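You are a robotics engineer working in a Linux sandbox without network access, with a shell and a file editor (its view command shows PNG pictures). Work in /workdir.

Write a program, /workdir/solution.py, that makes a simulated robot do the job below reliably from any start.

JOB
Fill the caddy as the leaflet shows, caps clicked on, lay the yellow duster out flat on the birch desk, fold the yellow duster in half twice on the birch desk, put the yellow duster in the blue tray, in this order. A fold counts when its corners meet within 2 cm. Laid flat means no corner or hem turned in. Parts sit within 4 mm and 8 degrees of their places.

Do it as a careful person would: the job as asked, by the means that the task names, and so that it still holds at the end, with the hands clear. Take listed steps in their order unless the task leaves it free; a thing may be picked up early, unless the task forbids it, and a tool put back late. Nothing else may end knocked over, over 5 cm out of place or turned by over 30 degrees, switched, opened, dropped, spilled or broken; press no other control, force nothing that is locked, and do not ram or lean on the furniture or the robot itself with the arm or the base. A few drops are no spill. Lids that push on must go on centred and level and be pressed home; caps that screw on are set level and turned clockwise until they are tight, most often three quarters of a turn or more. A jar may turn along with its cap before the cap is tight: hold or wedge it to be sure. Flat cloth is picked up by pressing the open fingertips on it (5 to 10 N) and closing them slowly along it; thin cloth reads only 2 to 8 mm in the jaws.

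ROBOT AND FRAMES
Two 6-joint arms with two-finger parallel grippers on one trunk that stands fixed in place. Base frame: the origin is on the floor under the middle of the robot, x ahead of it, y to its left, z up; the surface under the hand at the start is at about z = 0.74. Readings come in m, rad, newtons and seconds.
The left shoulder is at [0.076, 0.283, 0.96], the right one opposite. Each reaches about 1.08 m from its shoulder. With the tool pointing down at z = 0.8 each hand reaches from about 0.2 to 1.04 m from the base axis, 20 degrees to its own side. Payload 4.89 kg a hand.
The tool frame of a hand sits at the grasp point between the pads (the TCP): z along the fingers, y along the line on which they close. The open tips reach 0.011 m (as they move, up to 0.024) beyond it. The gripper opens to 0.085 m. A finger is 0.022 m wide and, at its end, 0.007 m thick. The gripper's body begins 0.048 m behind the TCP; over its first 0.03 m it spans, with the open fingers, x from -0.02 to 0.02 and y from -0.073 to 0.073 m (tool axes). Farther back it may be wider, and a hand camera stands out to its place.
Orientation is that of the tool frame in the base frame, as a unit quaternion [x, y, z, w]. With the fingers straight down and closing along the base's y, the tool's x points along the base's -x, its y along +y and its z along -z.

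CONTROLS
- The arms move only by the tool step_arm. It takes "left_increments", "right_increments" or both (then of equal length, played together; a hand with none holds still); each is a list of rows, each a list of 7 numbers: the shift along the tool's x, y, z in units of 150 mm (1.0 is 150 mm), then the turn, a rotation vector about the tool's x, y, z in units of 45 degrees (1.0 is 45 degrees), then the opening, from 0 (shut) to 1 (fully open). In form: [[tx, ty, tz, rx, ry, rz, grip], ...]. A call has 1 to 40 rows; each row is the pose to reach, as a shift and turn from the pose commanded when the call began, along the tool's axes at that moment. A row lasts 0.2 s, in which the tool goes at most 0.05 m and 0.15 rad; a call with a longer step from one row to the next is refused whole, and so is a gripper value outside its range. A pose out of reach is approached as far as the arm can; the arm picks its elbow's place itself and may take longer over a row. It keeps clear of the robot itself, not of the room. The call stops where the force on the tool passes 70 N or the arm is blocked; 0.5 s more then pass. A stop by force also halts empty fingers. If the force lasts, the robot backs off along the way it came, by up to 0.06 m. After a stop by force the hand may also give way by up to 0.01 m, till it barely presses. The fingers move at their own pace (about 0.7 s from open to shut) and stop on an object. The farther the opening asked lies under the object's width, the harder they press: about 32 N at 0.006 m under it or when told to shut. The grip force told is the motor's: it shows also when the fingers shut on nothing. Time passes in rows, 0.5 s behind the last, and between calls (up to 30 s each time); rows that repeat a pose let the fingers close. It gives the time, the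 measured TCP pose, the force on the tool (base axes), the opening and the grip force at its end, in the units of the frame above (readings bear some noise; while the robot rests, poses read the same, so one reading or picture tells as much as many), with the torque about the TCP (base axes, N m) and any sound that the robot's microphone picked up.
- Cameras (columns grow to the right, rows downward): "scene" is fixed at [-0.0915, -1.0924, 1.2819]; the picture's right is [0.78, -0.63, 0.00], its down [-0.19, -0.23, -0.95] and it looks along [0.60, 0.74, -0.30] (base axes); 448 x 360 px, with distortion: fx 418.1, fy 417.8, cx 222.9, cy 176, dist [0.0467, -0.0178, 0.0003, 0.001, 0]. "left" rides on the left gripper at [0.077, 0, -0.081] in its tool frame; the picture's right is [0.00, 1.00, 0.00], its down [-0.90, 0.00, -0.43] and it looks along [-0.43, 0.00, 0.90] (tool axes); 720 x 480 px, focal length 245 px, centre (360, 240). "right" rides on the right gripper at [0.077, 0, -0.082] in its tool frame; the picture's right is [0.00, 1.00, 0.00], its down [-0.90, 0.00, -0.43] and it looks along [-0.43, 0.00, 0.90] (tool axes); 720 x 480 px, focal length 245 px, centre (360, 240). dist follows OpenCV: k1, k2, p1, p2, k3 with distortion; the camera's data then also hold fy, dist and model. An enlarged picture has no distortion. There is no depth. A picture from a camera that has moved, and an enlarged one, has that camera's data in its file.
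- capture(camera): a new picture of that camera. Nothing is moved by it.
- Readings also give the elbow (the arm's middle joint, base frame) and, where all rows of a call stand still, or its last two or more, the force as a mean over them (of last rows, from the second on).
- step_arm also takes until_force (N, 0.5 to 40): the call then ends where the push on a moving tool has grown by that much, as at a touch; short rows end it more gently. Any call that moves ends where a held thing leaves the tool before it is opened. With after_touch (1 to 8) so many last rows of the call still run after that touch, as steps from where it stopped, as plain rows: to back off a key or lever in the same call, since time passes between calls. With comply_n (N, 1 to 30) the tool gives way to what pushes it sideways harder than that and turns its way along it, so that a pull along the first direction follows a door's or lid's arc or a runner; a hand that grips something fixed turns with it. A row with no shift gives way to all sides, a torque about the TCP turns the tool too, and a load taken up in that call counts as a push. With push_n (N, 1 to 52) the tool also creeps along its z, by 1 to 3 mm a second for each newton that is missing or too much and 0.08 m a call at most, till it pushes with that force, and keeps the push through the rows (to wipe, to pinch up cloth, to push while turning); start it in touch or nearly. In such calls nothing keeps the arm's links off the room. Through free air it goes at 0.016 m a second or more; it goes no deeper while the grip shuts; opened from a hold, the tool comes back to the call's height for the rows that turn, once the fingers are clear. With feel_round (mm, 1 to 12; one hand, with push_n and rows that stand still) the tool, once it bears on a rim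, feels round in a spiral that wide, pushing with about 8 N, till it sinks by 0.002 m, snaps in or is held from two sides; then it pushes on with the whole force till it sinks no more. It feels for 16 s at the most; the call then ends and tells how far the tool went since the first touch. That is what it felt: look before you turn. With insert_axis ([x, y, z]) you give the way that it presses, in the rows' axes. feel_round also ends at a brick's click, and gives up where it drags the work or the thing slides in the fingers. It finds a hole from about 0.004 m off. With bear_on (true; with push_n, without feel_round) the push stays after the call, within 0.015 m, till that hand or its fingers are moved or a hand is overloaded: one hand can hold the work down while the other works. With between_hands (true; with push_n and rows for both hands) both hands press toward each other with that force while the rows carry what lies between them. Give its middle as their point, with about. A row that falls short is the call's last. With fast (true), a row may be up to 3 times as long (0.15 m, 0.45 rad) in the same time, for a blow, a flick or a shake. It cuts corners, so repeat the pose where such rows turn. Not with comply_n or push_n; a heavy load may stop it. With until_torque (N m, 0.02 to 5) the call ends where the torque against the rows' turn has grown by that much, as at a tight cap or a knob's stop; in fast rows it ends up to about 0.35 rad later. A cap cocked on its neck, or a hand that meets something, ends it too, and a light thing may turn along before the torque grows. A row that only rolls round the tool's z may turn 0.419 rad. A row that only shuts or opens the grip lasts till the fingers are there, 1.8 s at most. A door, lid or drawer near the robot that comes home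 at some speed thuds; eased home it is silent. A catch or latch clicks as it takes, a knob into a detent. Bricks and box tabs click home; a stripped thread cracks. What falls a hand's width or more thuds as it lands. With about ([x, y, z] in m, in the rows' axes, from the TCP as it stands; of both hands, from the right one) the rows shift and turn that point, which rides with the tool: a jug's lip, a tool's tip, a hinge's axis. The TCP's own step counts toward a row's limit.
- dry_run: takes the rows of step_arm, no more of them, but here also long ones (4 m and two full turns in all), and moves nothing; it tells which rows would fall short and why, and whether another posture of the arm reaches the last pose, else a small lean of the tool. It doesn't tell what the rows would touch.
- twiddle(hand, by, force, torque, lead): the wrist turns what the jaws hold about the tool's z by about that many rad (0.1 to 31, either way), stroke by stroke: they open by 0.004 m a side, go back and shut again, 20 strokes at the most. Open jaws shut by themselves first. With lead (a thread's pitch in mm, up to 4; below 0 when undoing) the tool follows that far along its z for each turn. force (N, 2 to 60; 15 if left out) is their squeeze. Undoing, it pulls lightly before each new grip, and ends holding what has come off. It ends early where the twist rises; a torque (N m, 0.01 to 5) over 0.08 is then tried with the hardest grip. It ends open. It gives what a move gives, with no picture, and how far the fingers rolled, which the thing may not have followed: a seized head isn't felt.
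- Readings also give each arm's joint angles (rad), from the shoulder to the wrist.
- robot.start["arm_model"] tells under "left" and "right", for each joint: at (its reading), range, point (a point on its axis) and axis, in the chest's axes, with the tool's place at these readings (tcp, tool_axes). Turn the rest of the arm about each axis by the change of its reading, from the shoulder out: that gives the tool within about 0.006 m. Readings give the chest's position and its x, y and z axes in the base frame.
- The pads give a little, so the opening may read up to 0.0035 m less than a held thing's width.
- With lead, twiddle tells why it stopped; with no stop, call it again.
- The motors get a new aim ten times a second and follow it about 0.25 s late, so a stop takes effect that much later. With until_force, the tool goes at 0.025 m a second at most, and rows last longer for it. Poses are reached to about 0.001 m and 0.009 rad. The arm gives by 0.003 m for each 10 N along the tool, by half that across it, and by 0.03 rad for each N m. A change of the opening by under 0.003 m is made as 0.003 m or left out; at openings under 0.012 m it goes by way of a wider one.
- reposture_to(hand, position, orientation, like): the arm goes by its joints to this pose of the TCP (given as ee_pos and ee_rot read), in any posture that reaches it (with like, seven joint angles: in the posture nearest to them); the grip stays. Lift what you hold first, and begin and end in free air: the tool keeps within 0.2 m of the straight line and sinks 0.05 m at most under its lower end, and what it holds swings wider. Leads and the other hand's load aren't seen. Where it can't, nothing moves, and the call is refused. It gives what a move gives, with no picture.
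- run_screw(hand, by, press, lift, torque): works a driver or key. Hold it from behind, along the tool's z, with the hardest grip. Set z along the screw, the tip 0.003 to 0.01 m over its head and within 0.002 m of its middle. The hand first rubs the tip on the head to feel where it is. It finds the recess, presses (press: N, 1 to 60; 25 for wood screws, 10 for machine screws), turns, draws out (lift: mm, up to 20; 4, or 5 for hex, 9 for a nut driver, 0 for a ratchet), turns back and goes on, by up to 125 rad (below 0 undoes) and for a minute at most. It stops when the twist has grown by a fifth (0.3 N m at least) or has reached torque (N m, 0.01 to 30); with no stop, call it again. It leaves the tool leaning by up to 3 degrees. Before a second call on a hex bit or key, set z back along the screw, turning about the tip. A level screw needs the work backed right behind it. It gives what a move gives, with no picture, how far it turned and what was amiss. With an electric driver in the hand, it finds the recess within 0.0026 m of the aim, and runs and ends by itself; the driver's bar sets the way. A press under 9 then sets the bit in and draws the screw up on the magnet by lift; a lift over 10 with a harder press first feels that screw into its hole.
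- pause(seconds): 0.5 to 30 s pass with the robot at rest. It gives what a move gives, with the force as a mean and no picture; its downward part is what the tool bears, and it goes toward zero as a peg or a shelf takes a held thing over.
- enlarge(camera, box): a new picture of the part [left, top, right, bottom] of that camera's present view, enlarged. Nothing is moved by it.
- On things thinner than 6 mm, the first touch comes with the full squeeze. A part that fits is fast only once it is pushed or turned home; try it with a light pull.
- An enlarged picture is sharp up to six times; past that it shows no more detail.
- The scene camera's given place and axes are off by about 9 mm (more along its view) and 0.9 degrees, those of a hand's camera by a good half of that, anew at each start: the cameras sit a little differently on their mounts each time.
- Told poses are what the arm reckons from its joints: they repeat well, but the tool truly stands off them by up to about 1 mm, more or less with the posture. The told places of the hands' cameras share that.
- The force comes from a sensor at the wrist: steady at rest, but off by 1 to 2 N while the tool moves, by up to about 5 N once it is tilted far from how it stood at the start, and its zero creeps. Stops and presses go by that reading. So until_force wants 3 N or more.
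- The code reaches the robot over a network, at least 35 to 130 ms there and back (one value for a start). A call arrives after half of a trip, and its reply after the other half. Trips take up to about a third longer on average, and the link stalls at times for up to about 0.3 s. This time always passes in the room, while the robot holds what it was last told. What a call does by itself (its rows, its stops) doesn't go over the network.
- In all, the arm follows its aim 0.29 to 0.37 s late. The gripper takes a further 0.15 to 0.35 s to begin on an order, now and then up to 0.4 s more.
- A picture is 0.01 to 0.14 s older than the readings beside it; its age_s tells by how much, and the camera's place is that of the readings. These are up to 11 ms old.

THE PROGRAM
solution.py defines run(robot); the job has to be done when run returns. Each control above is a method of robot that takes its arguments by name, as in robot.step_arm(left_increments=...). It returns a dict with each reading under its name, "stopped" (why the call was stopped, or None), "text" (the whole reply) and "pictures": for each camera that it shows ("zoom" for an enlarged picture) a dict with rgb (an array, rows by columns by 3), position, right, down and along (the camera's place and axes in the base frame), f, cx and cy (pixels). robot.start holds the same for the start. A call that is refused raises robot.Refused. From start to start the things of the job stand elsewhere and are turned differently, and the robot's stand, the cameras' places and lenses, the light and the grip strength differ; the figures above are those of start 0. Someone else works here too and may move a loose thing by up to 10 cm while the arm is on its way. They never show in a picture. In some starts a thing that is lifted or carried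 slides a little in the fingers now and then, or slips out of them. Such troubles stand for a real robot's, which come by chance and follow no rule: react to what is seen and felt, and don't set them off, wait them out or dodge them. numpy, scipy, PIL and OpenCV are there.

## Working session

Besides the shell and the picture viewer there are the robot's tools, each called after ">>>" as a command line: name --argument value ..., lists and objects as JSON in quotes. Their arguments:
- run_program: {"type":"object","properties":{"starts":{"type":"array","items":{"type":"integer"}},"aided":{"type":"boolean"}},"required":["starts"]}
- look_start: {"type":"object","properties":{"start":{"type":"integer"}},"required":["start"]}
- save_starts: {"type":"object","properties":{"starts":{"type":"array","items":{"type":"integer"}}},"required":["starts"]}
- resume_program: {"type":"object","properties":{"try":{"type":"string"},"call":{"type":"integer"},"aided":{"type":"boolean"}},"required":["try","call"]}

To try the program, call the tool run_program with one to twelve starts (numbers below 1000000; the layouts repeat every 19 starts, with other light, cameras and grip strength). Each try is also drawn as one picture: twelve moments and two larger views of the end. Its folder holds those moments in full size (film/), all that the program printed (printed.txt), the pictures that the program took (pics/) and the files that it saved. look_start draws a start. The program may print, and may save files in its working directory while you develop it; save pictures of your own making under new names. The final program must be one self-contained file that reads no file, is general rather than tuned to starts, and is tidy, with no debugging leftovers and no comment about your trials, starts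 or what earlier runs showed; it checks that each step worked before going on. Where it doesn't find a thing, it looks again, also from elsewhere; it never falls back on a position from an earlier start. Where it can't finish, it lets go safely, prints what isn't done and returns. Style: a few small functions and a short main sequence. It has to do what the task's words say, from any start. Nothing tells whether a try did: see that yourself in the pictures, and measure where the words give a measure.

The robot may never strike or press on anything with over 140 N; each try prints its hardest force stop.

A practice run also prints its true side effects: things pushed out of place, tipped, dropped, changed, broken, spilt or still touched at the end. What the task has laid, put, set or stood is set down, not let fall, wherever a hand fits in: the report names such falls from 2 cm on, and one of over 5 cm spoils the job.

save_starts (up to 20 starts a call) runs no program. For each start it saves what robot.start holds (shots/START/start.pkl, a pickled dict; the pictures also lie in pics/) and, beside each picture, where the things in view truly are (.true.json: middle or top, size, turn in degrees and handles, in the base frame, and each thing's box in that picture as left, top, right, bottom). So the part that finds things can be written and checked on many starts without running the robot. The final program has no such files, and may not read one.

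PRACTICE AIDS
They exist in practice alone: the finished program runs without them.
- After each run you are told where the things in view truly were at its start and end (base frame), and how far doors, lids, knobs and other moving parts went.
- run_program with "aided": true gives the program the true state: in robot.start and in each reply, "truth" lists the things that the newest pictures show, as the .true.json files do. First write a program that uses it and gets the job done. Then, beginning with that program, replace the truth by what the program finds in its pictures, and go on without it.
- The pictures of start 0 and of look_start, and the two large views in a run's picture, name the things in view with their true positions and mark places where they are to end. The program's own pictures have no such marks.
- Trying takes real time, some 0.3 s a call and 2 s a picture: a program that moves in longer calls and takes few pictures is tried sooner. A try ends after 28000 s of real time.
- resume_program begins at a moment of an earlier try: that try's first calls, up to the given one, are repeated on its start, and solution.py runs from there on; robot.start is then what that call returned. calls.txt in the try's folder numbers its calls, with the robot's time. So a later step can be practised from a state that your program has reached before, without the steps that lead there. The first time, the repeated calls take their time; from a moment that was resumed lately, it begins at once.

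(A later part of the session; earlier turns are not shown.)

```bash
cd /workdir && for s in 16 19 20 22 23; do echo "== $s"; grep -E "^(LEAN|STATE|GAPS|EDGE|RUMP)" runs/039_start$s/log.txt | uniq | cut -c1-175 | awk '!seen[$0]++' | head -34; done; grep -h "would meet" runs/039_start22/calls.txt runs/039_start22/printed.txt | head -3
```

```text
== 16
GAPS 0.35 0.35 [353, 353, 351, 344, 504, 486] 0.99 0.749 [[0.819, 0.179, 0.747], [0.466, 0.186, 0.744], [0.452, -0.167, 0.743], [0.803, -0.165, 0.741]]
EDGE [0.026, 0.039] 0.023 -0.017 -0.037
GAPS 0.35 0.35 [354, 352, 351, 342, 504, 485] 0.98 0.749 [[0.781, 0.169, 0.747], [0.427, 0.162, 0.74], [0.427, -0.19, 0.738], [0.778, -0.173, 0.741]]
EDGE [0.001, 0.0] 0.0 0.024 0.003
LEAN left 1.05
LEAN right 0.95
STATE under [[781, 169, 7], [429, 160, 16], [428, -187, 13], [778, -173, 1]] 501 [(0.07, 0.2), (0.0705, 0.0)]
STATE gripped [[781, 169, 7], [428, 163, 14], [429, -188, 15], [778, -173, 1]] 501 [(0.002, 38.1), (0.002, 37.9)]
STATE laid [[786, 169, 6], [759, 164, 59], [754, -174, 59], [777, -173, 1]] 349 [(0.0015, 37.8), (0.0015, 37.6)]
GAPS 0.175 0.35 [21, 351, 12, 342, 352, 341] 0.49 0.77 [[0.786, 0.169, 0.747], [0.765, 0.168, 0.743], [0.771, -0.183, 0.741], [0.778, -0.173, 0.741]]
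GAPS 0.35 0.175 [18, 352, 12, 345, 355, 342] 0.5 0.756 [[0.835, -0.094, 0.747], [0.832, -0.076, 0.743], [0.48, -0.083, 0.741], [0.49, -0.091, 0.741]]
EDGE [0.054, 0.051] 0.012 -0.01 -0.01
GAPS 0.35 0.175 [19, 353, 12, 349, 358, 344] 0.5 0.756 [[0.788, -0.102, 0.747], [0.783, -0.084, 0.743], [0.43, -0.095, 0.736], [0.439, -0.103, 0.738]]
EDGE [0.006, -0.0] -0.001 0.004 0.004
LEAN right 1.05
STATE under [[788, -102, 7], [783, -84, 3], [430, -95, 11], [441, -102, 13]] 358 [(0.0705, 0.1), (0.0705, 0.0)]
STATE gripped [[788, -102, 7], [783, -84, 3], [429, -93, 14], [440, -101, 16]] 359 [(0.0085, 38.0), (0.0032, 37.7)]
STATE laid [[788, -102, 7], [784, -84, 3], [766, -93, 55], [759, -101, 56]] 61 [(0.0027, 15.9), (0.0025, 37.7)]
GAPS 0.175 0.175 [17, 19, 10, 17, 8, 28] 0.26 0.776 [[0.788, -0.102, 0.746], [0.785, -0.085, 0.743], [0.78, -0.104, 0.746], [0.772, -0.11, 0.747]]
GAPS 0.175 0.175 [17, 19, 10, 17, 8, 27] 0.26 0.773 [[0.505, -0.097, 0.745], [0.522, -0.093, 0.743], [0.503, -0.089, 0.744], [0.497, -0.081, 0.746]]
EDGE [0.076, 0.076] 0.008 0.031 0.031
GAPS 0.175 0.175 [18, 19, 11, 19, 8, 28] 0.26 0.773 [[0.427, -0.106, 0.735], [0.444, -0.102, 0.742], [0.427, -0.097, 0.735], [0.419, -0.089, 0.738]]
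EDGE [-0.002, 0.003] -0.001 -0.003 -0.003
STATE under [[427, -102, 18], [444, -100, 15], [425, -95, 15], [419, -87, 12]] 28 [(0.0853, 0.1), (0.0705, 0.1)]
STATE gripped [[428, -105, 20], [445, -103, 18], [426, -98, 18], [418, -92, 15]] 29 [(0.0853, 0.1), (0.0047, 37.7)]
GAPS tray [20, 16, 12, 19, 10, 27] 0.26 0.773 [[0.814, -0.474, 0.751], [0.807, -0.455, 0.747], [0.804, -0.471, 0.749], [0.795, -0.479, 0.753]]
== 19
GAPS 0.35 0.35 [347, 349, 351, 323, 496, 472] 0.97 0.759 [[0.471, -0.032, 0.752], [0.818, -0.022, 0.747], [0.814, 0.327, 0.741], [0.464, 0.291, 0.741]]
EDGE [0.087, 0.082] 0.009 0.045 0.015
GAPS 0.35 0.35 [353, 343, 333, 320, 498, 454] 0.97 0.757 [[0.382, -0.042, 0.738], [0.735, -0.033, 0.747], [0.735, 0.31, 0.741], [0.403, 0.278, 0.741]]
EDGE [0.003, 0.003] 0.002 0.022 -0.001
LEAN left 0.45
LEAN right 1.05
STATE under [[389, -37, 18], [735, -33, 7], [735, 310, 1], [402, 279, 1]] 490 [(0.0704, 0.0), (0.0704, 0.2)]
STATE gripped [[389, -43, 14], [735, -33, 7], [735, 310, 1], [403, 280, 2]] 494 [(0.0017, 32.5), (0.0017, 32.1)]
STATE laid [[704, -40, 52], [733, -33, 7], [741, 310, 1], [696, 293, 43]] 356 [(0.0017, 32.4), (0.0017, 32.0)]
GAPS 0.175 0.35 [13, 344, 31, 339, 352, 331] 0.5 0.758 [[0.725, -0.042, 0.742], [0.734, -0.034, 0.747], [0.741, 0.31, 0.741], [0.718, 0.297, 0.758]]
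GAPS 0.35 0.175 [13, 347, 31, 341, 355, 333] 0.5 0.758 [[0.445, 0.053, 0.746], [0.453, 0.044, 0.751], [0.8, 0.045, 0.741], [0.786, 0.068, 0.758]]
EDGE [0.065, 0.065] 0.007 0.013 0.013
GAPS 0.35 0.175 [11, 350, 32, 341, 355, 336] 0.5 0.759 [[0.38, 0.044, 0.734], [0.385, 0.035, 0.738], [0.735, 0.036, 0.741], [0.72, 0.059, 0.759]]
EDGE [-0.0, -0.0] -0.0 0.01 0.01
LEAN left 1.05
STATE under [[379, 45, 11], [387, 39, 16], [735, 36, 1], [720, 59, 19]] 356 [(0.0704, 0.0), (0.0704, 0.1)]
STATE gripped [[377, 47, 14], [387, 39, 16], [735, 36, 1], [720, 59, 19]] 358 [(0.0092, 31.9), (0.0031, 32.2)]
STATE laid [[710, 49, 55], [705, 41, 56], [734, 35, 1], [720, 59, 18]] 62 [(0.0027, 5.6), (0.0024, 29.4)]
GAPS 0.175 0.175 [13, 23, 28, 12, 28, 12] 0.25 0.771 [[0.729, 0.053, 0.762], [0.72, 0.045, 0.757], [0.734, 0.035, 0.741], [0.721, 0.057, 0.754]]
GAPS 0.175 0.175 [13, 21, 27, 12, 26, 14] 0.26 0.77 [[0.478, 0.049, 0.761], [0.469, 0.057, 0.755], [0.462, 0.042, 0.741], [0.483, 0.056, 0.752]]
EDGE [0.091, 0.087] 0.006 0.035 0.035
GAPS 0.175 0.175 [11, 27, 30, 11, 31, 14] 0.26 0.771 [[0.385, 0.042, 0.754], [0.377, 0.049, 0.749], [0.375, 0.036, 0.725], [0.391, 0.049, 0.748]]
EDGE [-0.003, -0.002] -0.001 0.008 0.008
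STATE under [[390, 49, 31], [380, 54, 26], [373, 39, 18], [394, 52, 21]] 25 [(0.0847, 0.0), (0.0704, 0.0)]
STATE gripped [[388, 40, 19], [379, 45, 16], [371, 38, 16], [394, 48, 10]] 26 [(0.0847, 0.0), (0.0068, 8.9)]
GAPS tray [11, 21, 28, 10, 25, 12] 0.26 0.776 [[0.67, -0.291, 0.759], [0.662, -0.298, 0.754], [0.676, -0.311, 0.745], [0.664, -0.286, 0.752]]
== 20
GAPS 0.35 0.35 [331, 338, 347, 349, 495, 469] 0.97 0.756 [[0.816, -0.024, 0.748], [0.791, 0.306, 0.756], [0.453, 0.313, 0.741], [0.467, -0.034, 0.746]]
EDGE [0.04, 0.029] 0.027 0.014 0.03
GAPS 0.35 0.35 [333, 329, 341, 353, 486, 472] 0.98 0.756 [[0.778, -0.059, 0.748], [0.762, 0.274, 0.756], [0.435, 0.285, 0.72], [0.425, -0.056, 0.736]]
EDGE [0.003, -0.0] 0.002 -0.006 0.009
LEAN left 0.75
LEAN right 0.95
STATE under [[778, -59, 8], [762, 274, 16], [438, 285, 11], [428, -55, 16]] 484 [(0.0699, 0.0), (0.0699, 0.1)]
STATE gripped [[777, -59, 8], [762, 274, 16], [438, 283, 10], [427, -54, 13]] 482 [(0.0023, 40.8), (0.0016, 41.0)]
STATE laid [[777, -59, 8], [762, 274, 16], [746, 280, 51], [761, -55, 60]] 343 [(0.0016, 40.5), (0.0016, 40.9)]
GAPS 0.175 0.35 [335, 18, 338, 7, 344, 329] 0.5 0.772 [[0.777, -0.059, 0.746], [0.764, 0.276, 0.755], [0.765, 0.284, 0.772], [0.78, -0.053, 0.744]]
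GAPS 0.35 0.175 [337, 18, 338, 7, 344, 331] 0.49 0.772 [[0.478, 0.041, 0.746], [0.815, 0.053, 0.755], [0.821, 0.051, 0.772], [0.484, 0.038, 0.744]]
EDGE [0.059, 0.051] 0.009 0.005 0.005
GAPS 0.35 0.175 [337, 18, 340, 7, 346, 331] 0.5 0.771 [[0.425, 0.031, 0.733], [0.762, 0.043, 0.754], [0.769, 0.04, 0.771], [0.431, 0.027, 0.735]]
EDGE [0.003, 0.002] 0.001 0.003 0.003
LEAN left 1.05
LEAN right 1.05
STATE under [[425, 35, 17], [763, 43, 14], [769, 40, 31], [431, 29, 17]] 344 [(0.0705, 0.1), (0.0705, 0.1)]
STATE gripped [[426, 34, 15], [762, 43, 14], [769, 40, 31], [433, 27, 19]] 343 [(0.0023, 40.4), (0.0023, 40.9)]
STATE laid [[769, 38, 62], [763, 43, 14], [769, 40, 31], [759, 29, 58]] 49 [(0.0023, 41.3), (0.0023, 41.4)]
GAPS 0.175 0.175 [26, 20, 11, 5, 7, 28] 0.26 0.761 [[0.78, 0.025, 0.747], [0.764, 0.046, 0.743], [0.779, 0.032, 0.744], [0.777, 0.021, 0.748]]
GAPS 0.175 0.175 [25, 21, 11, 5, 6, 28] 0.26 0.76 [[0.501, 0.041, 0.747], [0.521, 0.057, 0.743], [0.507, 0.041, 0.745], [0.496, 0.044, 0.747]]
EDGE [0.075, 0.075] 0.012 0.004 0.004
GAPS 0.175 0.175 [26, 20, 12, 6, 8, 28] 0.26 0.76 [[0.426, 0.029, 0.743], [0.446, 0.046, 0.742], [0.433, 0.03, 0.739], [0.421, 0.033, 0.742]]
EDGE [0.003, 0.001] 0.001 -0.002 -0.002
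STATE under [[427, 32, 21], [446, 47, 8], [433, 32, 17], [423, 35, 20]] 29 [(0.0853, 0.0), (0.0705, 0.1)]
STATE gripped [[425, 29, 23], [446, 46, 8], [432, 29, 18], [421, 32, 20]] 31 [(0.0853, 0.0), (0.0047, 40.8)]
GAPS tray [20, 18, 10, 3, 7, 21] 0.26 0.765 [[0.768, -0.328, 0.754], [0.756, -0.313, 0.747], [0.772, -0.322, 0.751], [0.767, -0.331, 0.753]]
== 22
GAPS 0.35 0.35 [354, 347, 345, 350, 495, 493] 0.98 0.752 [[0.791, 0.256, 0.741], [0.766, -0.098, 0.741], [0.419, -0.072, 0.741], [0.441, 0.273, 0.741]]
EDGE [0.039, 0.065] 0.026 -0.069 -0.074
GAPS 0.35 0.35 [354, 345, 346, 347, 493, 491] 0.97 0.75 [[0.728, 0.259, 0.741], [0.731, -0.095, 0.741], [0.386, -0.096, 0.728], [0.381, 0.25, 0.731]]
EDGE [0.003, 0.002] 0.001 0.01 0.004
LEAN left 0.85
LEAN right 0.95
EDGE [0.003, 0.002] 0.001 0.01 0.003
EDGE [0.003, 0.002] 0.001 0.009 0.003
STATE under [[728, 259, 1], [731, -95, 1], [382, -96, 14], [379, 249, 14]] 496 [(0.07, 0.0), (0.07, 0.0)]
STATE gripped [[728, 259, 1], [731, -95, 1], [381, -96, 15], [380, 251, 15]] 497 [(0.002, 21.9), (0.002, 27.0)]
STATE laid [[731, 259, 1], [730, -95, 1], [710, -93, 59], [711, 249, 64]] 357 [(0.002, 22.0), (0.0016, 27.1)]
GAPS 0.175 0.35 [353, 6, 349, 11, 355, 347] 0.5 0.755 [[0.733, 0.258, 0.741], [0.73, -0.095, 0.741], [0.728, -0.097, 0.747], [0.729, 0.252, 0.75]]
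GAPS 0.35 0.175 [353, 7, 350, 11, 356, 347] 0.5 0.755 [[0.8, 0.004, 0.741], [0.447, -0.004, 0.741], [0.444, -0.002, 0.747], [0.794, 0.007, 0.75]]
EDGE [0.068, 0.065] 0.009 0.009 0.009
GAPS 0.35 0.175 [353, 8, 352, 13, 358, 347] 0.5 0.753 [[0.735, -0.01, 0.741], [0.382, -0.012, 0.732], [0.377, -0.01, 0.739], [0.729, -0.005, 0.752]]
EDGE [0.001, -0.001] 0.0 0.002 0.002
LEAN left 1.05
LEAN right 1.05
EDGE [0.002, -0.0] 0.0 0.002 0.002
EDGE [0.002, -0.001] 0.0 0.002 0.002
EDGE [0.002, -0.0] 0.001 0.002 0.002
EDGE [0.003, -0.0] 0.0 0.002 0.002
RUMPLED
== 23
GAPS 0.35 0.35 [351, 349, 351, 356, 500, 494] 0.99 0.749 [[0.43, 0.281, 0.745], [0.781, 0.267, 0.743], [0.775, -0.082, 0.749], [0.424, -0.075, 0.745]]
EDGE [0.047, 0.052] 0.026 -0.031 -0.013
GAPS 0.35 0.35 [349, 349, 353, 355, 498, 495] 0.98 0.749 [[0.38, 0.255, 0.736], [0.729, 0.249, 0.743], [0.73, -0.1, 0.749], [0.377, -0.1, 0.741]]
EDGE [0.005, 0.0] -0.001 -0.008 0.013
LEAN left 0.85
LEAN right 0.95
EDGE [0.004, 0.0] -0.0 -0.008 0.011
LEAN left 0.75
EDGE [0.005, 0.001] -0.0 -0.009 0.012
EDGE [0.004, -0.0] -0.001 -0.008 0.013
RUMPLED
EDGE [0.006, 0.007] -0.001 -0.008 -0.003
GAPS 0.35 0.35 [345, 348, 351, 354, 496, 492] 0.98 0.749 [[0.377, 0.255, 0.726], [0.722, 0.25, 0.743], [0.725, -0.098, 0.749], [0.374, -0.099, 0.732]]
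EDGE [0.0, 0.0] 0.0 -0.006 0.0
EDGE [-0.0, 0.0] 0.0 -0.006 -0.002
EDGE [0.001, 0.001] 0.0 -0.006 -0.001
STATE under [[373, 251, 15], [722, 250, 3], [725, -98, 9], [374, -96, 13]] 496 [(0.0703, 0.2), (0.0703, 0.3)]
STATE gripped [[373, 249, 15], [722, 250, 3], [725, -98, 9], [373, -95, 11]] 494 [(0.0018, 31.7), (0.0018, 31.5)]
STATE laid [[712, 239, 65], [722, 250, 3], [725, -98, 9], [713, -91, 61]] 348 [(0.0018, 31.7), (0.0018, 32.0)]
GAPS 0.175 0.35 [5, 350, 2, 350, 349, 351] 0.51 0.769 [[0.729, 0.25, 0.742], [0.724, 0.251, 0.741], [0.726, -0.099, 0.748], [0.727, -0.1, 0.75]]
GAPS 0.35 0.175 [5, 349, 3, 350, 348, 351] 0.5 0.768 [[0.797, 0.0, 0.742], [0.798, 0.005, 0.741], [0.449, -0.004, 0.748], [0.447, -0.003, 0.75]]
EDGE [0.068, 0.067] 0.007 0.018 0.018
GAPS 0.35 0.175 [5, 345, 13, 352, 343, 354] 0.5 0.767 [[0.729, -0.014, 0.741], [0.731, -0.009, 0.741], [0.386, -0.011, 0.728], [0.377, -0.01, 0.738]]
EDGE [0.001, 0.001] 0.001 0.002 0.002
LEAN left 1.05
LEAN right 1.05
EDGE [0.001, 0.004] 0.001 -0.002 -0.002
EDGE [0.001, 0.004] 0.001 -0.001 -0.001
EDGE [0.001, 0.003] 0.001 -0.001 -0.001
GAPS 0.35 0.175 [5, 347, 11, 352, 345, 354] 0.5 0.767 [[0.729, -0.014, 0.741], [0.731, -0.009, 0.741], [0.384, -0.011, 0.729], [0.377, -0.009, 0.738]]
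EDGE [0.001, 0.001] 0.0 0.002 0.002
EDGE [0.001, 0.003] 0.002 -0.002 -0.002
```

```bash
cd /workdir && grep -E "^(CMP|grasp|still|SHORT|spot|FILLED)" runs/039_start24/log.txt | cut -c1-170 | head -120
```

```text
CMP survey air blower [0.558, 0.238, 0.763] [-1.9, -1.5, 0.4] tilt 88 85
CMP survey mister bottle [0.689, 0.357, 0.773] [-1.2, -1.4, 0.2] tilt 99 72
CMP survey swab tube [0.544, 0.494, 0.789] [-0.3, 0.6, -1.2] tilt 1 0
CMP survey brush [0.59, 0.413, 0.802] [-0.7, -0.8, -0.2] tilt 0 0
CMP survey mister cap [0.453, 0.513, 0.757] [1.3, -0.3, 0.3] tilt 18 18
CMP survey tube cap [0.484, 0.444, 0.757] [-0.0, 0.3, 0.3] tilt 1 0
CMP close mister bottle [0.689, 0.358, 0.774] [-0.6, -0.0, 1.0] tilt 72 72
CMP settled mister bottle [0.689, 0.358, 0.774] [-0.6, -0.0, 1.0] tilt 72 72
grasp mister bottle -0.0025 [0.703, 0.356, 0.783, 0.172, 0.859, 0.111, 0.053] 0.011
still 1.53 [0.2, -0.2, 0.2]
spot [0.675, 0.26, 0.809, 0.0, -0.395, -0.0, 0.0]
CMP tracked 0.99 caddy [0.731, 0.456, 0.774] [-1.0, -0.6] -0.6
CMP close mister bottle [0.684, 0.259, 0.792] [0.2, -0.0, -0.6] tilt 0 0
CMP settled mister bottle [0.684, 0.259, 0.793] [0.2, -0.0, 0.0] tilt 0 0
grasp mister bottle 0.0084 [0.684, 0.259, 0.81, 0.0, -0.0, 0.0, 0.053] 0.012
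still 1.65 [-0.5, 0.2, 1.0]
CMP tracked 0.98 caddy [0.731, 0.457, 0.774] [-1.3, -0.4] -0.7
CMP reckoned mister bottle [0.716, 0.521, 0.933] [0.4, -0.5, 0.3] tilt 0 0
SHORT mister bottle 0.0
CMP tracked 0.92 caddy [0.731, 0.456, 0.774] [-0.7, -0.7] -0.7
CMP placed 1.64 [-0.0, 0.3, -0.7] mister bottle [0.716, 0.521, 0.797] [0.0, -0.1, -0.7] tilt 0 0
CMP close swab tube [0.543, 0.493, 0.79] [-0.7, 0.2, -0.2] tilt 0 0
CMP settled swab tube [0.543, 0.493, 0.79] [-0.7, 0.2, 0.5] tilt 0 0
grasp swab tube 0.0084 [0.543, 0.493, 0.813, 0.0, -0.0, 0.0, 0.043] 0.012
still 1.67 [-0.7, 0.0, 1.6]
CMP tracked 0.94 caddy [0.731, 0.456, 0.774] [-0.8, -0.7] -0.7
CMP reckoned swab tube [0.728, 0.469, 0.924] [0.4, -0.7, 0.2] tilt 0 0
SHORT swab tube 0.1
CMP tracked 0.88 caddy [0.731, 0.456, 0.774] [-0.7, -0.9] -0.7
CMP placed 1.60 [-0.1, 0.4, -1.3] mister bottle [0.716, 0.521, 0.797] [-0.1, -0.0, -1.3] tilt 0 0
CMP placed 1.55 [-0.3, 1.0, -1.2] swab tube [0.728, 0.471, 0.788] [-0.3, -0.2, -0.7] tilt 0 0
CMP close mister cap [0.452, 0.512, 0.756] [0.5, -0.6, -1.1] tilt 17 18
CMP settled mister cap [0.452, 0.512, 0.756] [0.5, -0.6, -1.1] tilt 17 18
grasp mister cap 0.0068 [0.449, 0.514, 0.77, -0.136, -0.263, -0.524, 0.042] 0.012
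still 1.42 [3.0, -1.6, -2.6]
CMP tracked 0.83 caddy [0.731, 0.456, 0.774] [-0.7, -0.8] -0.6
CMP placed 1.48 [0.2, 0.5, -0.9] mister bottle [0.716, 0.521, 0.797] [0.1, 0.1, -0.9] tilt 0 0
CMP placed 1.44 [-0.1, 1.4, -1.1] swab tube [0.728, 0.471, 0.788] [-0.2, -0.0, -0.6] tilt 0 0
CMP survey air blower [0.558, 0.239, 0.763] [-1.9, -0.9, 0.2] tilt 88 85
CMP survey brush [0.59, 0.414, 0.802] [-0.9, -0.0, 0.3] tilt 0 0
CMP survey mister cap [0.651, 0.51, 0.754] [0.4, -1.1, 0.6] tilt 85 89
CMP survey tube cap [0.484, 0.445, 0.758] [-0.1, 0.7, 0.8] tilt 1 0
CMP close mister cap [0.651, 0.511, 0.752] [-0.1, 0.1, -0.7] tilt 89 89
CMP settled mister cap [0.651, 0.511, 0.752] [-0.1, 0.1, -0.7] tilt 89 89
grasp mister cap -0.0151 [0.653, 0.512, 0.77, -0.028, -0.045, 0.212, 0.042] 0.012
still 1.95 [0.9, 0.2, -1.7]
spot [0.58, 0.557, 0.771, -0.031, -0.0, -1.571, 0.0]
CMP close mister cap [0.582, 0.56, 0.753] [-0.3, 0.1, -0.3] tilt 91 90
CMP settled mister cap [0.582, 0.56, 0.753] [-0.3, 0.1, -0.3] tilt 91 90
grasp mister cap -0.0153 [0.582, 0.557, 0.771, -0.012, -0.007, 1.563, 0.042] 0.012
still 1.89 [-0.1, 0.0, 1.1]
spot [0.58, 0.557, 0.771, -0.027, 0.0, 1.571, 0.0]
CMP close mister cap [0.58, 0.56, 0.753] [-0.3, -0.2, 0.5] tilt 91 90
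CMP settled mister cap [0.58, 0.56, 0.753] [-0.3, -0.2, 0.5] tilt 91 90
grasp mister cap -0.0152 [0.58, 0.557, 0.771, -0.01, -0.0, 1.57, 0.042] 0.012
still 1.95 [0.1, 1.1, -2.2]
spot [0.58, 0.557, 0.771, -0.029, 0.0, 1.571, 0.0]
CMP close mister cap [0.578, 0.56, 0.753] [-0.1, -0.2, -0.3] tilt 89 89
CMP settled mister cap [0.578, 0.56, 0.753] [-0.1, -0.2, -0.3] tilt 89 89
grasp mister cap -0.0154 [0.578, 0.558, 0.771, -0.049, 0.001, -1.57, 0.042] 0.012
still 1.95 [0.6, -1.3, -2.6]
spot [0.58, 0.557, 0.771, -0.031, -0.0, -1.571, 0.0]
CMP close mister cap [0.58, 0.56, 0.753] [-0.2, 0.1, 0.1] tilt 90 89
CMP settled mister cap [0.58, 0.56, 0.753] [-0.2, 0.1, 0.1] tilt 90 89
grasp mister cap -0.0154 [0.58, 0.558, 0.771, -0.033, -0.005, 1.565, 0.042] 0.012
still 1.84 [0.5, -0.2, 0.2]
spot [0.58, 0.557, 0.771, -0.033, 0.0, 1.571, 0.0]
CMP close mister cap [0.579, 0.56, 0.753] [-0.9, -0.4, -0.1] tilt 89 89
CMP settled mister cap [0.579, 0.56, 0.753] [-0.9, -0.4, -0.1] tilt 89 89
grasp mister cap -0.0155 [0.579, 0.557, 0.771, -0.04, -0.016, 1.554, 0.042] 0.012
still 1.87 [0.4, 0.8, -1.7]
spot [0.58, 0.557, 0.771, -0.028, 0.0, 1.571, 0.0]
CMP close mister cap [0.579, 0.56, 0.753] [-0.1, -0.5, 0.3] tilt 90 89
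CMP settled mister cap [0.579, 0.56, 0.753] [-0.1, -0.5, 0.3] tilt 90 89
grasp mister cap -0.0154 [0.579, 0.558, 0.771, -0.034, -0.006, 1.565, 0.042] 0.012
still 1.88 [0.0, -0.2, 0.2]
spot [0.58, 0.558, 0.771, -0.027, 0.0, 1.571, 0.0]
CMP close mister cap [0.579, 0.561, 0.753] [-0.0, -0.4, -0.0] tilt 90 89
CMP settled mister cap [0.579, 0.561, 0.753] [-0.0, -0.4, -0.0] tilt 90 89
grasp mister cap -0.0154 [0.579, 0.558, 0.771, -0.03, -0.008, 1.563, 0.042] 0.012
still 1.89 [0.2, 0.7, -1.4]
spot [0.58, 0.558, 0.771, -0.027, 0.0, 1.571, 0.0]
CMP close mister cap [0.581, 0.56, 0.754] [-0.1, -0.3, 0.6] tilt 91 90
CMP settled mister cap [0.581, 0.56, 0.754] [-0.1, -0.3, 0.6] tilt 91 90
grasp mister cap -0.0152 [0.581, 0.557, 0.772, -0.013, 0.001, -1.57, 0.042] 0.012
still 1.95 [0.4, -1.2, -3.6]
spot [0.58, 0.558, 0.771, -0.026, -0.0, -1.571, 0.0]
CMP close mister cap [0.578, 0.557, 0.753] [-0.2, 0.4, -0.2] tilt 89 89
CMP settled mister cap [0.578, 0.557, 0.753] [-0.2, 0.4, -0.2] tilt 89 89
grasp mister cap -0.0158 [0.577, 0.555, 0.771, -0.04, -0.041, 1.528, 0.042] 0.012
still 1.81 [0.3, -0.2, 0.4]
spot [0.58, 0.558, 0.771, -0.03, 0.0, 1.571, 0.0]
CMP close mister cap [0.58, 0.56, 0.753] [-0.3, 0.2, 0.1] tilt 91 90
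CMP settled mister cap [0.58, 0.56, 0.753] [-0.3, 0.2, 0.1] tilt 91 90
grasp mister cap -0.0152 [0.58, 0.557, 0.771, -0.013, -0.001, 1.57, 0.042] 0.012
still 1.94 [0.0, 1.2, -1.9]
spot [0.58, 0.558, 0.771, -0.031, 0.0, 1.571, 0.0]
CMP close mister cap [0.578, 0.56, 0.753] [0.0, 0.3, -0.2] tilt 90 89
CMP settled mister cap [0.578, 0.56, 0.753] [0.0, 0.3, -0.2] tilt 90 89
grasp mister cap -0.0154 [0.578, 0.558, 0.771, -0.031, -0.009, 1.562, 0.042] 0.012
still 1.93 [0.4, 0.5, -1.4]
spot [0.58, 0.558, 0.771, -0.028, 0.0, 1.571, 0.0]
```

```bash
cd /workdir; wc -l src/*.py; cat src/a_head.py src/dev.py src/d_arms.py
```

```text
   40 src/a_head.py
   83 src/b_view.py
  311 src/c_models.py
  125 src/d_arms.py
   64 src/dev.py
   59 src/e_survey.py
  287 src/f_caddy.py
  402 src/g_cloth.py
  189 src/h_fold.py
   11 src/x1.py
   12 src/x2.py
   10 src/x3.py
   13 src/x4.py
   31 src/x5.py
   17 src/x6.py
   28 src/z_main.py
 1682 total
"""Fill the cleaning caddy, then lay the duster flat, fold it twice and put it in the tray."""
from dataclasses import dataclass
from itertools import product

import cv2
import numpy as np
from scipy import ndimage
from scipy.optimize import least_squares
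from scipy.spatial.transform import Rotation

DESK = 0.74
UP = np.array([0.0, 0.0, 1.0])
X, Y, Z, YAW, GAP = 0, 1, 2, 5, 6
RANDOM = np.random.default_rng(0)


class Trouble(Exception):
    """A step that could not be done."""


def norm(v):
    return np.linalg.norm(v, axis=-1)


def unit(v):
    return v / (norm(v)[..., None] + 1e-12)


def heading(v):
    return np.arctan2(v[1], v[0])


def towards(angle):
    return np.array([np.cos(angle), np.sin(angle), 0.0])


def wrap(angle):
    return (angle + np.pi) % (2 * np.pi) - np.pi


import time, pickle, builtins
LOG = open('log.txt', 'w'); TRUTH = []; T0 = time.time(); CALLS = [0]; SEEN = [-1]
def log(*a): builtins.print(' '.join(map(str, a)).replace('np.float64', '').replace('np.float32', ''), file=LOG, flush=True)
def r3(v, k=3): return np.round(np.asarray(v, float), k).tolist()
def note(arms, hand, n, q, m):
    r = arms.now; TRUTH[:] = r.get('truth', TRUTH)
    extra = [l[:100] for l in r['text'].split('\n') if not l.startswith(('t:', 'left_', 'right_', 'chest', 'left joints', 'right joints', 'stopped in'))]
    log(f"  #{CALLS[0]} t={r['t']} re={time.time()-T0:.0f} {hand[0]} n={n} aim={r3(q)} d={r3((m-q)[:3]*1000,1)} F={r[hand+'_contact_force']} op={r[hand+'_opening']} gf={r[hand+'_grasp_force']}", extra or '', ('STOP ' + r['stopped'][:70]) if r['stopped'] else '')
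def true(name):
    for t in TRUTH:
        if t['name'] == name and 'centre' in t: return t
class Counted:
    def __init__(s, robot): s.r = robot; s.start = robot.start; s.Refused = robot.Refused; TRUTH[:] = robot.start.get('truth', [])
    def __getattr__(s, k):
        def f(**kw):
            CALLS[0] += 1; return getattr(s.r, k)(**kw)
        return f
def snap(view, tag, marks=(), lines=()):
    im = np.clip(view.rgb[:, :, ::-1], 0, 255).astype(np.uint8).copy(); d = true('yellow duster')
    if d and 'own_corners' in d:
        for i, c in enumerate(d['own_corners']):
            u = view.project(np.array(c)).astype(int); cv2.circle(im, tuple(u), 4, (0, 0, 255), 1); cv2.putText(im, str(i), tuple(u + 6), 0, 0.5, (0, 0, 255), 1)
    for a, b in lines: cv2.line(im, tuple(view.project(a).astype(int)), tuple(view.project(b).astype(int)), (255, 0, 0), 2)
    for p in marks: cv2.circle(im, tuple(view.project(p).astype(int)), 0, (0, 255, 255), -1)
    cv2.imwrite(f'{tag}.jpg', im)


def gaps(tag):
    d = true('yellow duster')
    if d:
        c = np.array(d['own_corners']); log('GAPS', tag, [int(1000 * np.linalg.norm(c[i] - c[j])) for i, j in ((0, 1), (1, 2), (2, 3), (3, 0), (0, 2), (1, 3))], d['lies_open'], d['top_z'], d['own_corners'])


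NAMES = {'mister bottle': 'mister bottle', 'swab tube': 'swab tube', 'brush': 'dusting brush', 'air blower': 'air blower', 'mister cap': 'mister cap', 'tube cap': 'tube cap'}
def compare(tag, thing):
    if isinstance(thing, Caddy):
        t = true('cleaning caddy'); log('CMP', tag, 'caddy', r3(thing.middle), t and r3((thing.middle[:2] - t['centre'][:2]) * 1e3, 1), t and round(np.degrees(wrap(thing.yaw - np.radians(t['yaw']))), 1))
    else:
        t = true(NAMES[thing.solid.name]); log('CMP', tag, thing.solid.name, r3(thing.middle), t and r3(((thing.at(0.0405) if thing.solid is TUBE else thing.middle) - t['centre']) * 1e3, 1), 'tilt', round(np.degrees(thing.tilt)), t and t['tilt'])
def picture(view, tag, things, others=()):
    im = np.clip(view.rgb[:, :, ::-1], 0, 255).astype(np.uint8).copy()
    for t in things:
        s = sighted(t, view, [o for o in [*things, *others] if o is not t], 0.001)
        if s:
            for u in view.project(s[1]): cv2.circle(im, tuple(u.astype(int)), 1, (0, 255, 255), -1)
    SEEN[0] += 1; cv2.imwrite(f'p{SEEN[0]:02d}_{tag}.jpg', im)
def keep(views, solid, bench):
    SEEN[0] += 1; pickle.dump(dict(views=[(np.clip(v.rgb, 0, 255).astype(np.uint8), v.told_eye, v.told_axes, v.f, v.centre) for v in views], mount=View.mount, birch=View.birch, solid=solid.name, truth=list(TRUTH)), open(f'v{SEEN[0]:02d}.pkl', 'wb'))

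def state(arms, tag):
    v = arms.look(); SEEN[0] += 1; cv2.imwrite(f'c{SEEN[0]:02d}_{tag}.jpg', np.clip(v.rgb[:, :, ::-1], 0, 255).astype(np.uint8))
    d = true('yellow duster')
    if d:
        C = np.array(d['own_corners']); log('STATE', tag, np.round((C - [0, 0, DESK]) * 1e3).astype(int).tolist(), round(1e3 * norm(C[:, None] - C).max()), [(arms.now[h + '_opening'], arms.now[h + '_grasp_force']) for h in SIDES])


def side_look(arms, tag, at):
    r = arms.robot.capture(camera='scene'); p = r['pictures']['scene']; d = at - np.array(p['position'])
    u = np.array([p['cx'], p['cy']]) + p['f'] * np.array([d @ p['right'], d @ p['down']]) / (d @ p['along'])
    u = np.clip(u, (70, 70), np.array(p['rgb'].shape[1::-1]) - 70)
    r = arms.robot.enlarge(camera='scene', box=[int(v) for v in (*(u - 70), *(u + 70))]); SEEN[0] += 1
    cv2.imwrite(f'c{SEEN[0]:02d}_{tag}.jpg', r['pictures']['zoom']['rgb'][:, :, ::-1])


# ---------------------------------------------------------------- the arms

JAW = 0.085
SIDES = {"left": 1, "right": -1}
FINGERS_DOWN = Rotation.from_quat([0, 1, 0, 0])


def pose(place, yaw=0.0, gap=JAW, lean=(0.0, 0.0)):
    """A hand's place, lean (a level rotation vector), yaw and opening. At yaw 0 the camera is on the robot's side."""
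    return np.r_[place[:3], lean[:2], yaw, gap].astype(float)


def but(old, shift=(0, 0, 0), z=None, gap=None):
    new = old + np.r_[shift, np.zeros(4)]
    new[Z], new[GAP] = new[Z] if z is None else z, new[GAP] if gap is None else gap
    return new


def attitude(hand_pose):
    return Rotation.from_rotvec(np.r_[hand_pose[3:5], 0]) * Rotation.from_rotvec(UP * hand_pose[YAW]) * FINGERS_DOWN


def pose_of(place, turn, gap):
    down = turn.apply(UP)
    lean = unit(np.cross(-UP, down)) * np.arccos(np.clip(-down[2], -1, 1))
    return pose(place, (Rotation.from_rotvec(-lean) * turn * FINGERS_DOWN.inv()).as_rotvec()[2], gap, lean)


def reaches(hand, hand_pose):
    """Whether the wrist stays within the arm's length and off the shoulder, and the last joint within its range."""
    wrist = hand_pose[:3] - 0.242 * attitude(hand_pose).apply(UP) - (0.06, 0.42 * SIDES[hand], 0.96)
    out = np.sqrt(max(norm(wrist[:2]) ** 2 - 0.127 ** 2, 0))
    swing = heading(wrist) + SIDES[hand] * np.arctan2(0.127, out)
    within = out > 0.23 and np.hypot(out, wrist[2] + 0.1) < 0.9 and np.hypot(out - 0.1, wrist[2] + 0.1) < 0.795
    return within and abs(hand_pose[YAW] - swing) < 2.95


def fingertip(gap):
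    """How far the fingertips reach beyond the TCP."""
    return 0.024 - 0.013 * (gap / JAW) ** 2


def hand_shape(gap):
    """Balls (x, y, z and radius, in the tool's frame) that cover the fingers, the gripper's body and its camera."""
    tip, inner = fingertip(gap), gap / 2
    finger = [(x, inner + 0.004, z, 0.004) for x in (-0.007, 0, 0.007) for z in np.arange(tip - 0.004, -0.016, -0.006)]
    finger += [(x, inner + 0.01, tip - 0.042, 0.01) for x in (-0.005, 0.005)] + [(0, inner + 0.016, tip - 0.06, 0.017)]
    finger += [(0, y, -0.068, 0.02) for y in (0.012, 0.032, 0.053)]
    body = [(0, 0, z, 0.045) for z in (-0.122, -0.16, -0.2, -0.25)] + [(0.05, 0, -0.11, 0.025), (0.083, 0, -0.097, 0.03)]
    return np.vstack([finger, np.multiply(finger, (1, -1, 1, 1)), body])


def clearance(hand_pose, things):
    """The least distance from the hand to the things."""
    balls = hand_shape(hand_pose[GAP])
    centres = hand_pose[:3] + attitude(hand_pose).apply(balls[:, :3])
    return min([(thing.distance(centres) - balls[:, 3]).min() for thing in things], default=1.0)


class Arms:
    """Moves the hands along poses given in the base frame."""

    def __init__(self, robot):
        self.robot, self.now, self.snapped = robot, robot.start, False
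        if 'left_ee_pos' not in self.now: self.now = robot.pause(seconds=0.5)  # dev
        self.aim = {hand: self.read(hand) for hand in SIDES}

    def read(self, hand):
        return pose_of(self.now[hand + "_ee_pos"], Rotation.from_quat(self.now[hand + "_ee_rot"]), self.now[hand + "_opening"])

    def force(self, hand):
        return np.array(self.now[hand + "_contact_force"])

    def paths(self, ways, step):
        """The ways of the hands, cut into steps that a row allows."""
        ways = {hand: np.vstack([self.aim[hand], way]) for hand, way in ways.items()}
        legs = np.array([np.diff(way, axis=0) for way in ways.values()])
        counts = np.maximum(norm(legs[..., :3]) / step, (norm(legs[..., 3:5]) + abs(legs[..., YAW])) / 0.145).max(0).astype(int) + 1
        marks = np.concatenate([k + np.arange(1, count + 1) / count for k, count in enumerate(counts)])
        return {hand: np.c_[np.transpose([np.interp(marks, np.arange(len(way)), column) for column in way.T[:GAP]]),
                            way[np.ceil(marks - 1e-9).astype(int), GAP]] for hand, way in ways.items()}

    def rows(self, paths):
        rows = {}
        for hand, path in paths.items():
            start, back = self.aim[hand][:3], attitude(self.aim[hand]).inv()
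            rows[hand + "_increments"] = [np.r_[back.apply(p[:3] - start) / 0.15, (back * attitude(p)).as_rotvec() / (np.pi / 4),
                                                np.clip(p[GAP] / JAW, 0, 1)].tolist() for p in path]
        return rows

    def move(self, step=0.045, **options):
        """Follow the poses listed for `left` and `right`. False where the move was stopped or fell short."""
        paths = self.paths({hand: options.pop(hand) for hand in SIDES if hand in options}, step)
        while True:
            left_over = min(map(len, paths.values()))
            turned = np.max([norm(p[:, 3:5] - self.aim[h][3:5]) + abs(p[:, YAW] - self.aim[h][YAW]) for h, p in paths.items()], axis=0)
            count = min(40, left_over, np.r_[turned > 2.9, True].argmax())
            self.now = self.robot.step_arm(**self.rows({hand: path[:count] for hand, path in paths.items()}), **options)
            arrived, self.snapped = not self.now["stopped"], self.snapped or "heard: snap" in self.now["text"]
            for hand, path in paths.items():
                wanted, reached = path[count - 1], but(self.read(hand), gap=path[count - 1][GAP])
                reached[YAW] = wanted[YAW] + wrap(reached[YAW] - wanted[YAW])
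                off = max(norm((reached - wanted)[:3]), 0.13 * norm((reached - wanted)[3:]))
                note(self, hand, count, wanted, reached)  # dev
                pressing = norm(self.force(hand)) > 6 and not self.now["stopped"] and "push_n" not in options
                self.aim[hand] = wanted if pressing else reached if off > 0.0015 else (wanted + reached) / 2
                arrived = arrived and ("push_n" in options or off < 0.015)
            if not arrived or count == left_over:
                return arrived
            paths = self.paths({hand: path[count:] for hand, path in paths.items()}, step)

    def look(self, box=None):
        reply = self.robot.enlarge(camera="left", box=[int(v) for v in box]) if box else self.robot.capture(camera="left")
        TRUTH[:] = reply.get('truth', TRUTH)  # dev
        return View(reply["pictures"]["zoom" if box else "left"], self.read("left")[:3], attitude(self.read("left")))

    def look_at(self, point, size):
        """An enlarged picture that shows `size` metres round the point."""
        x, y, z = attitude(self.aim["left"]).inv().apply(point - self.aim["left"][:3]) - CAMERA
        depth = max(0.9 * z - 0.43 * x, 0.05)
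        half = np.clip(245 * size / 2 / depth, 40, 240) * np.array([1.5, 1])
        middle = np.clip((360, 240) + 245 * np.array([y, -0.9 * x - 0.43 * z]) / depth, half, (720, 480) - half)
        return self.look([*(middle - half), *(middle + half)])
```

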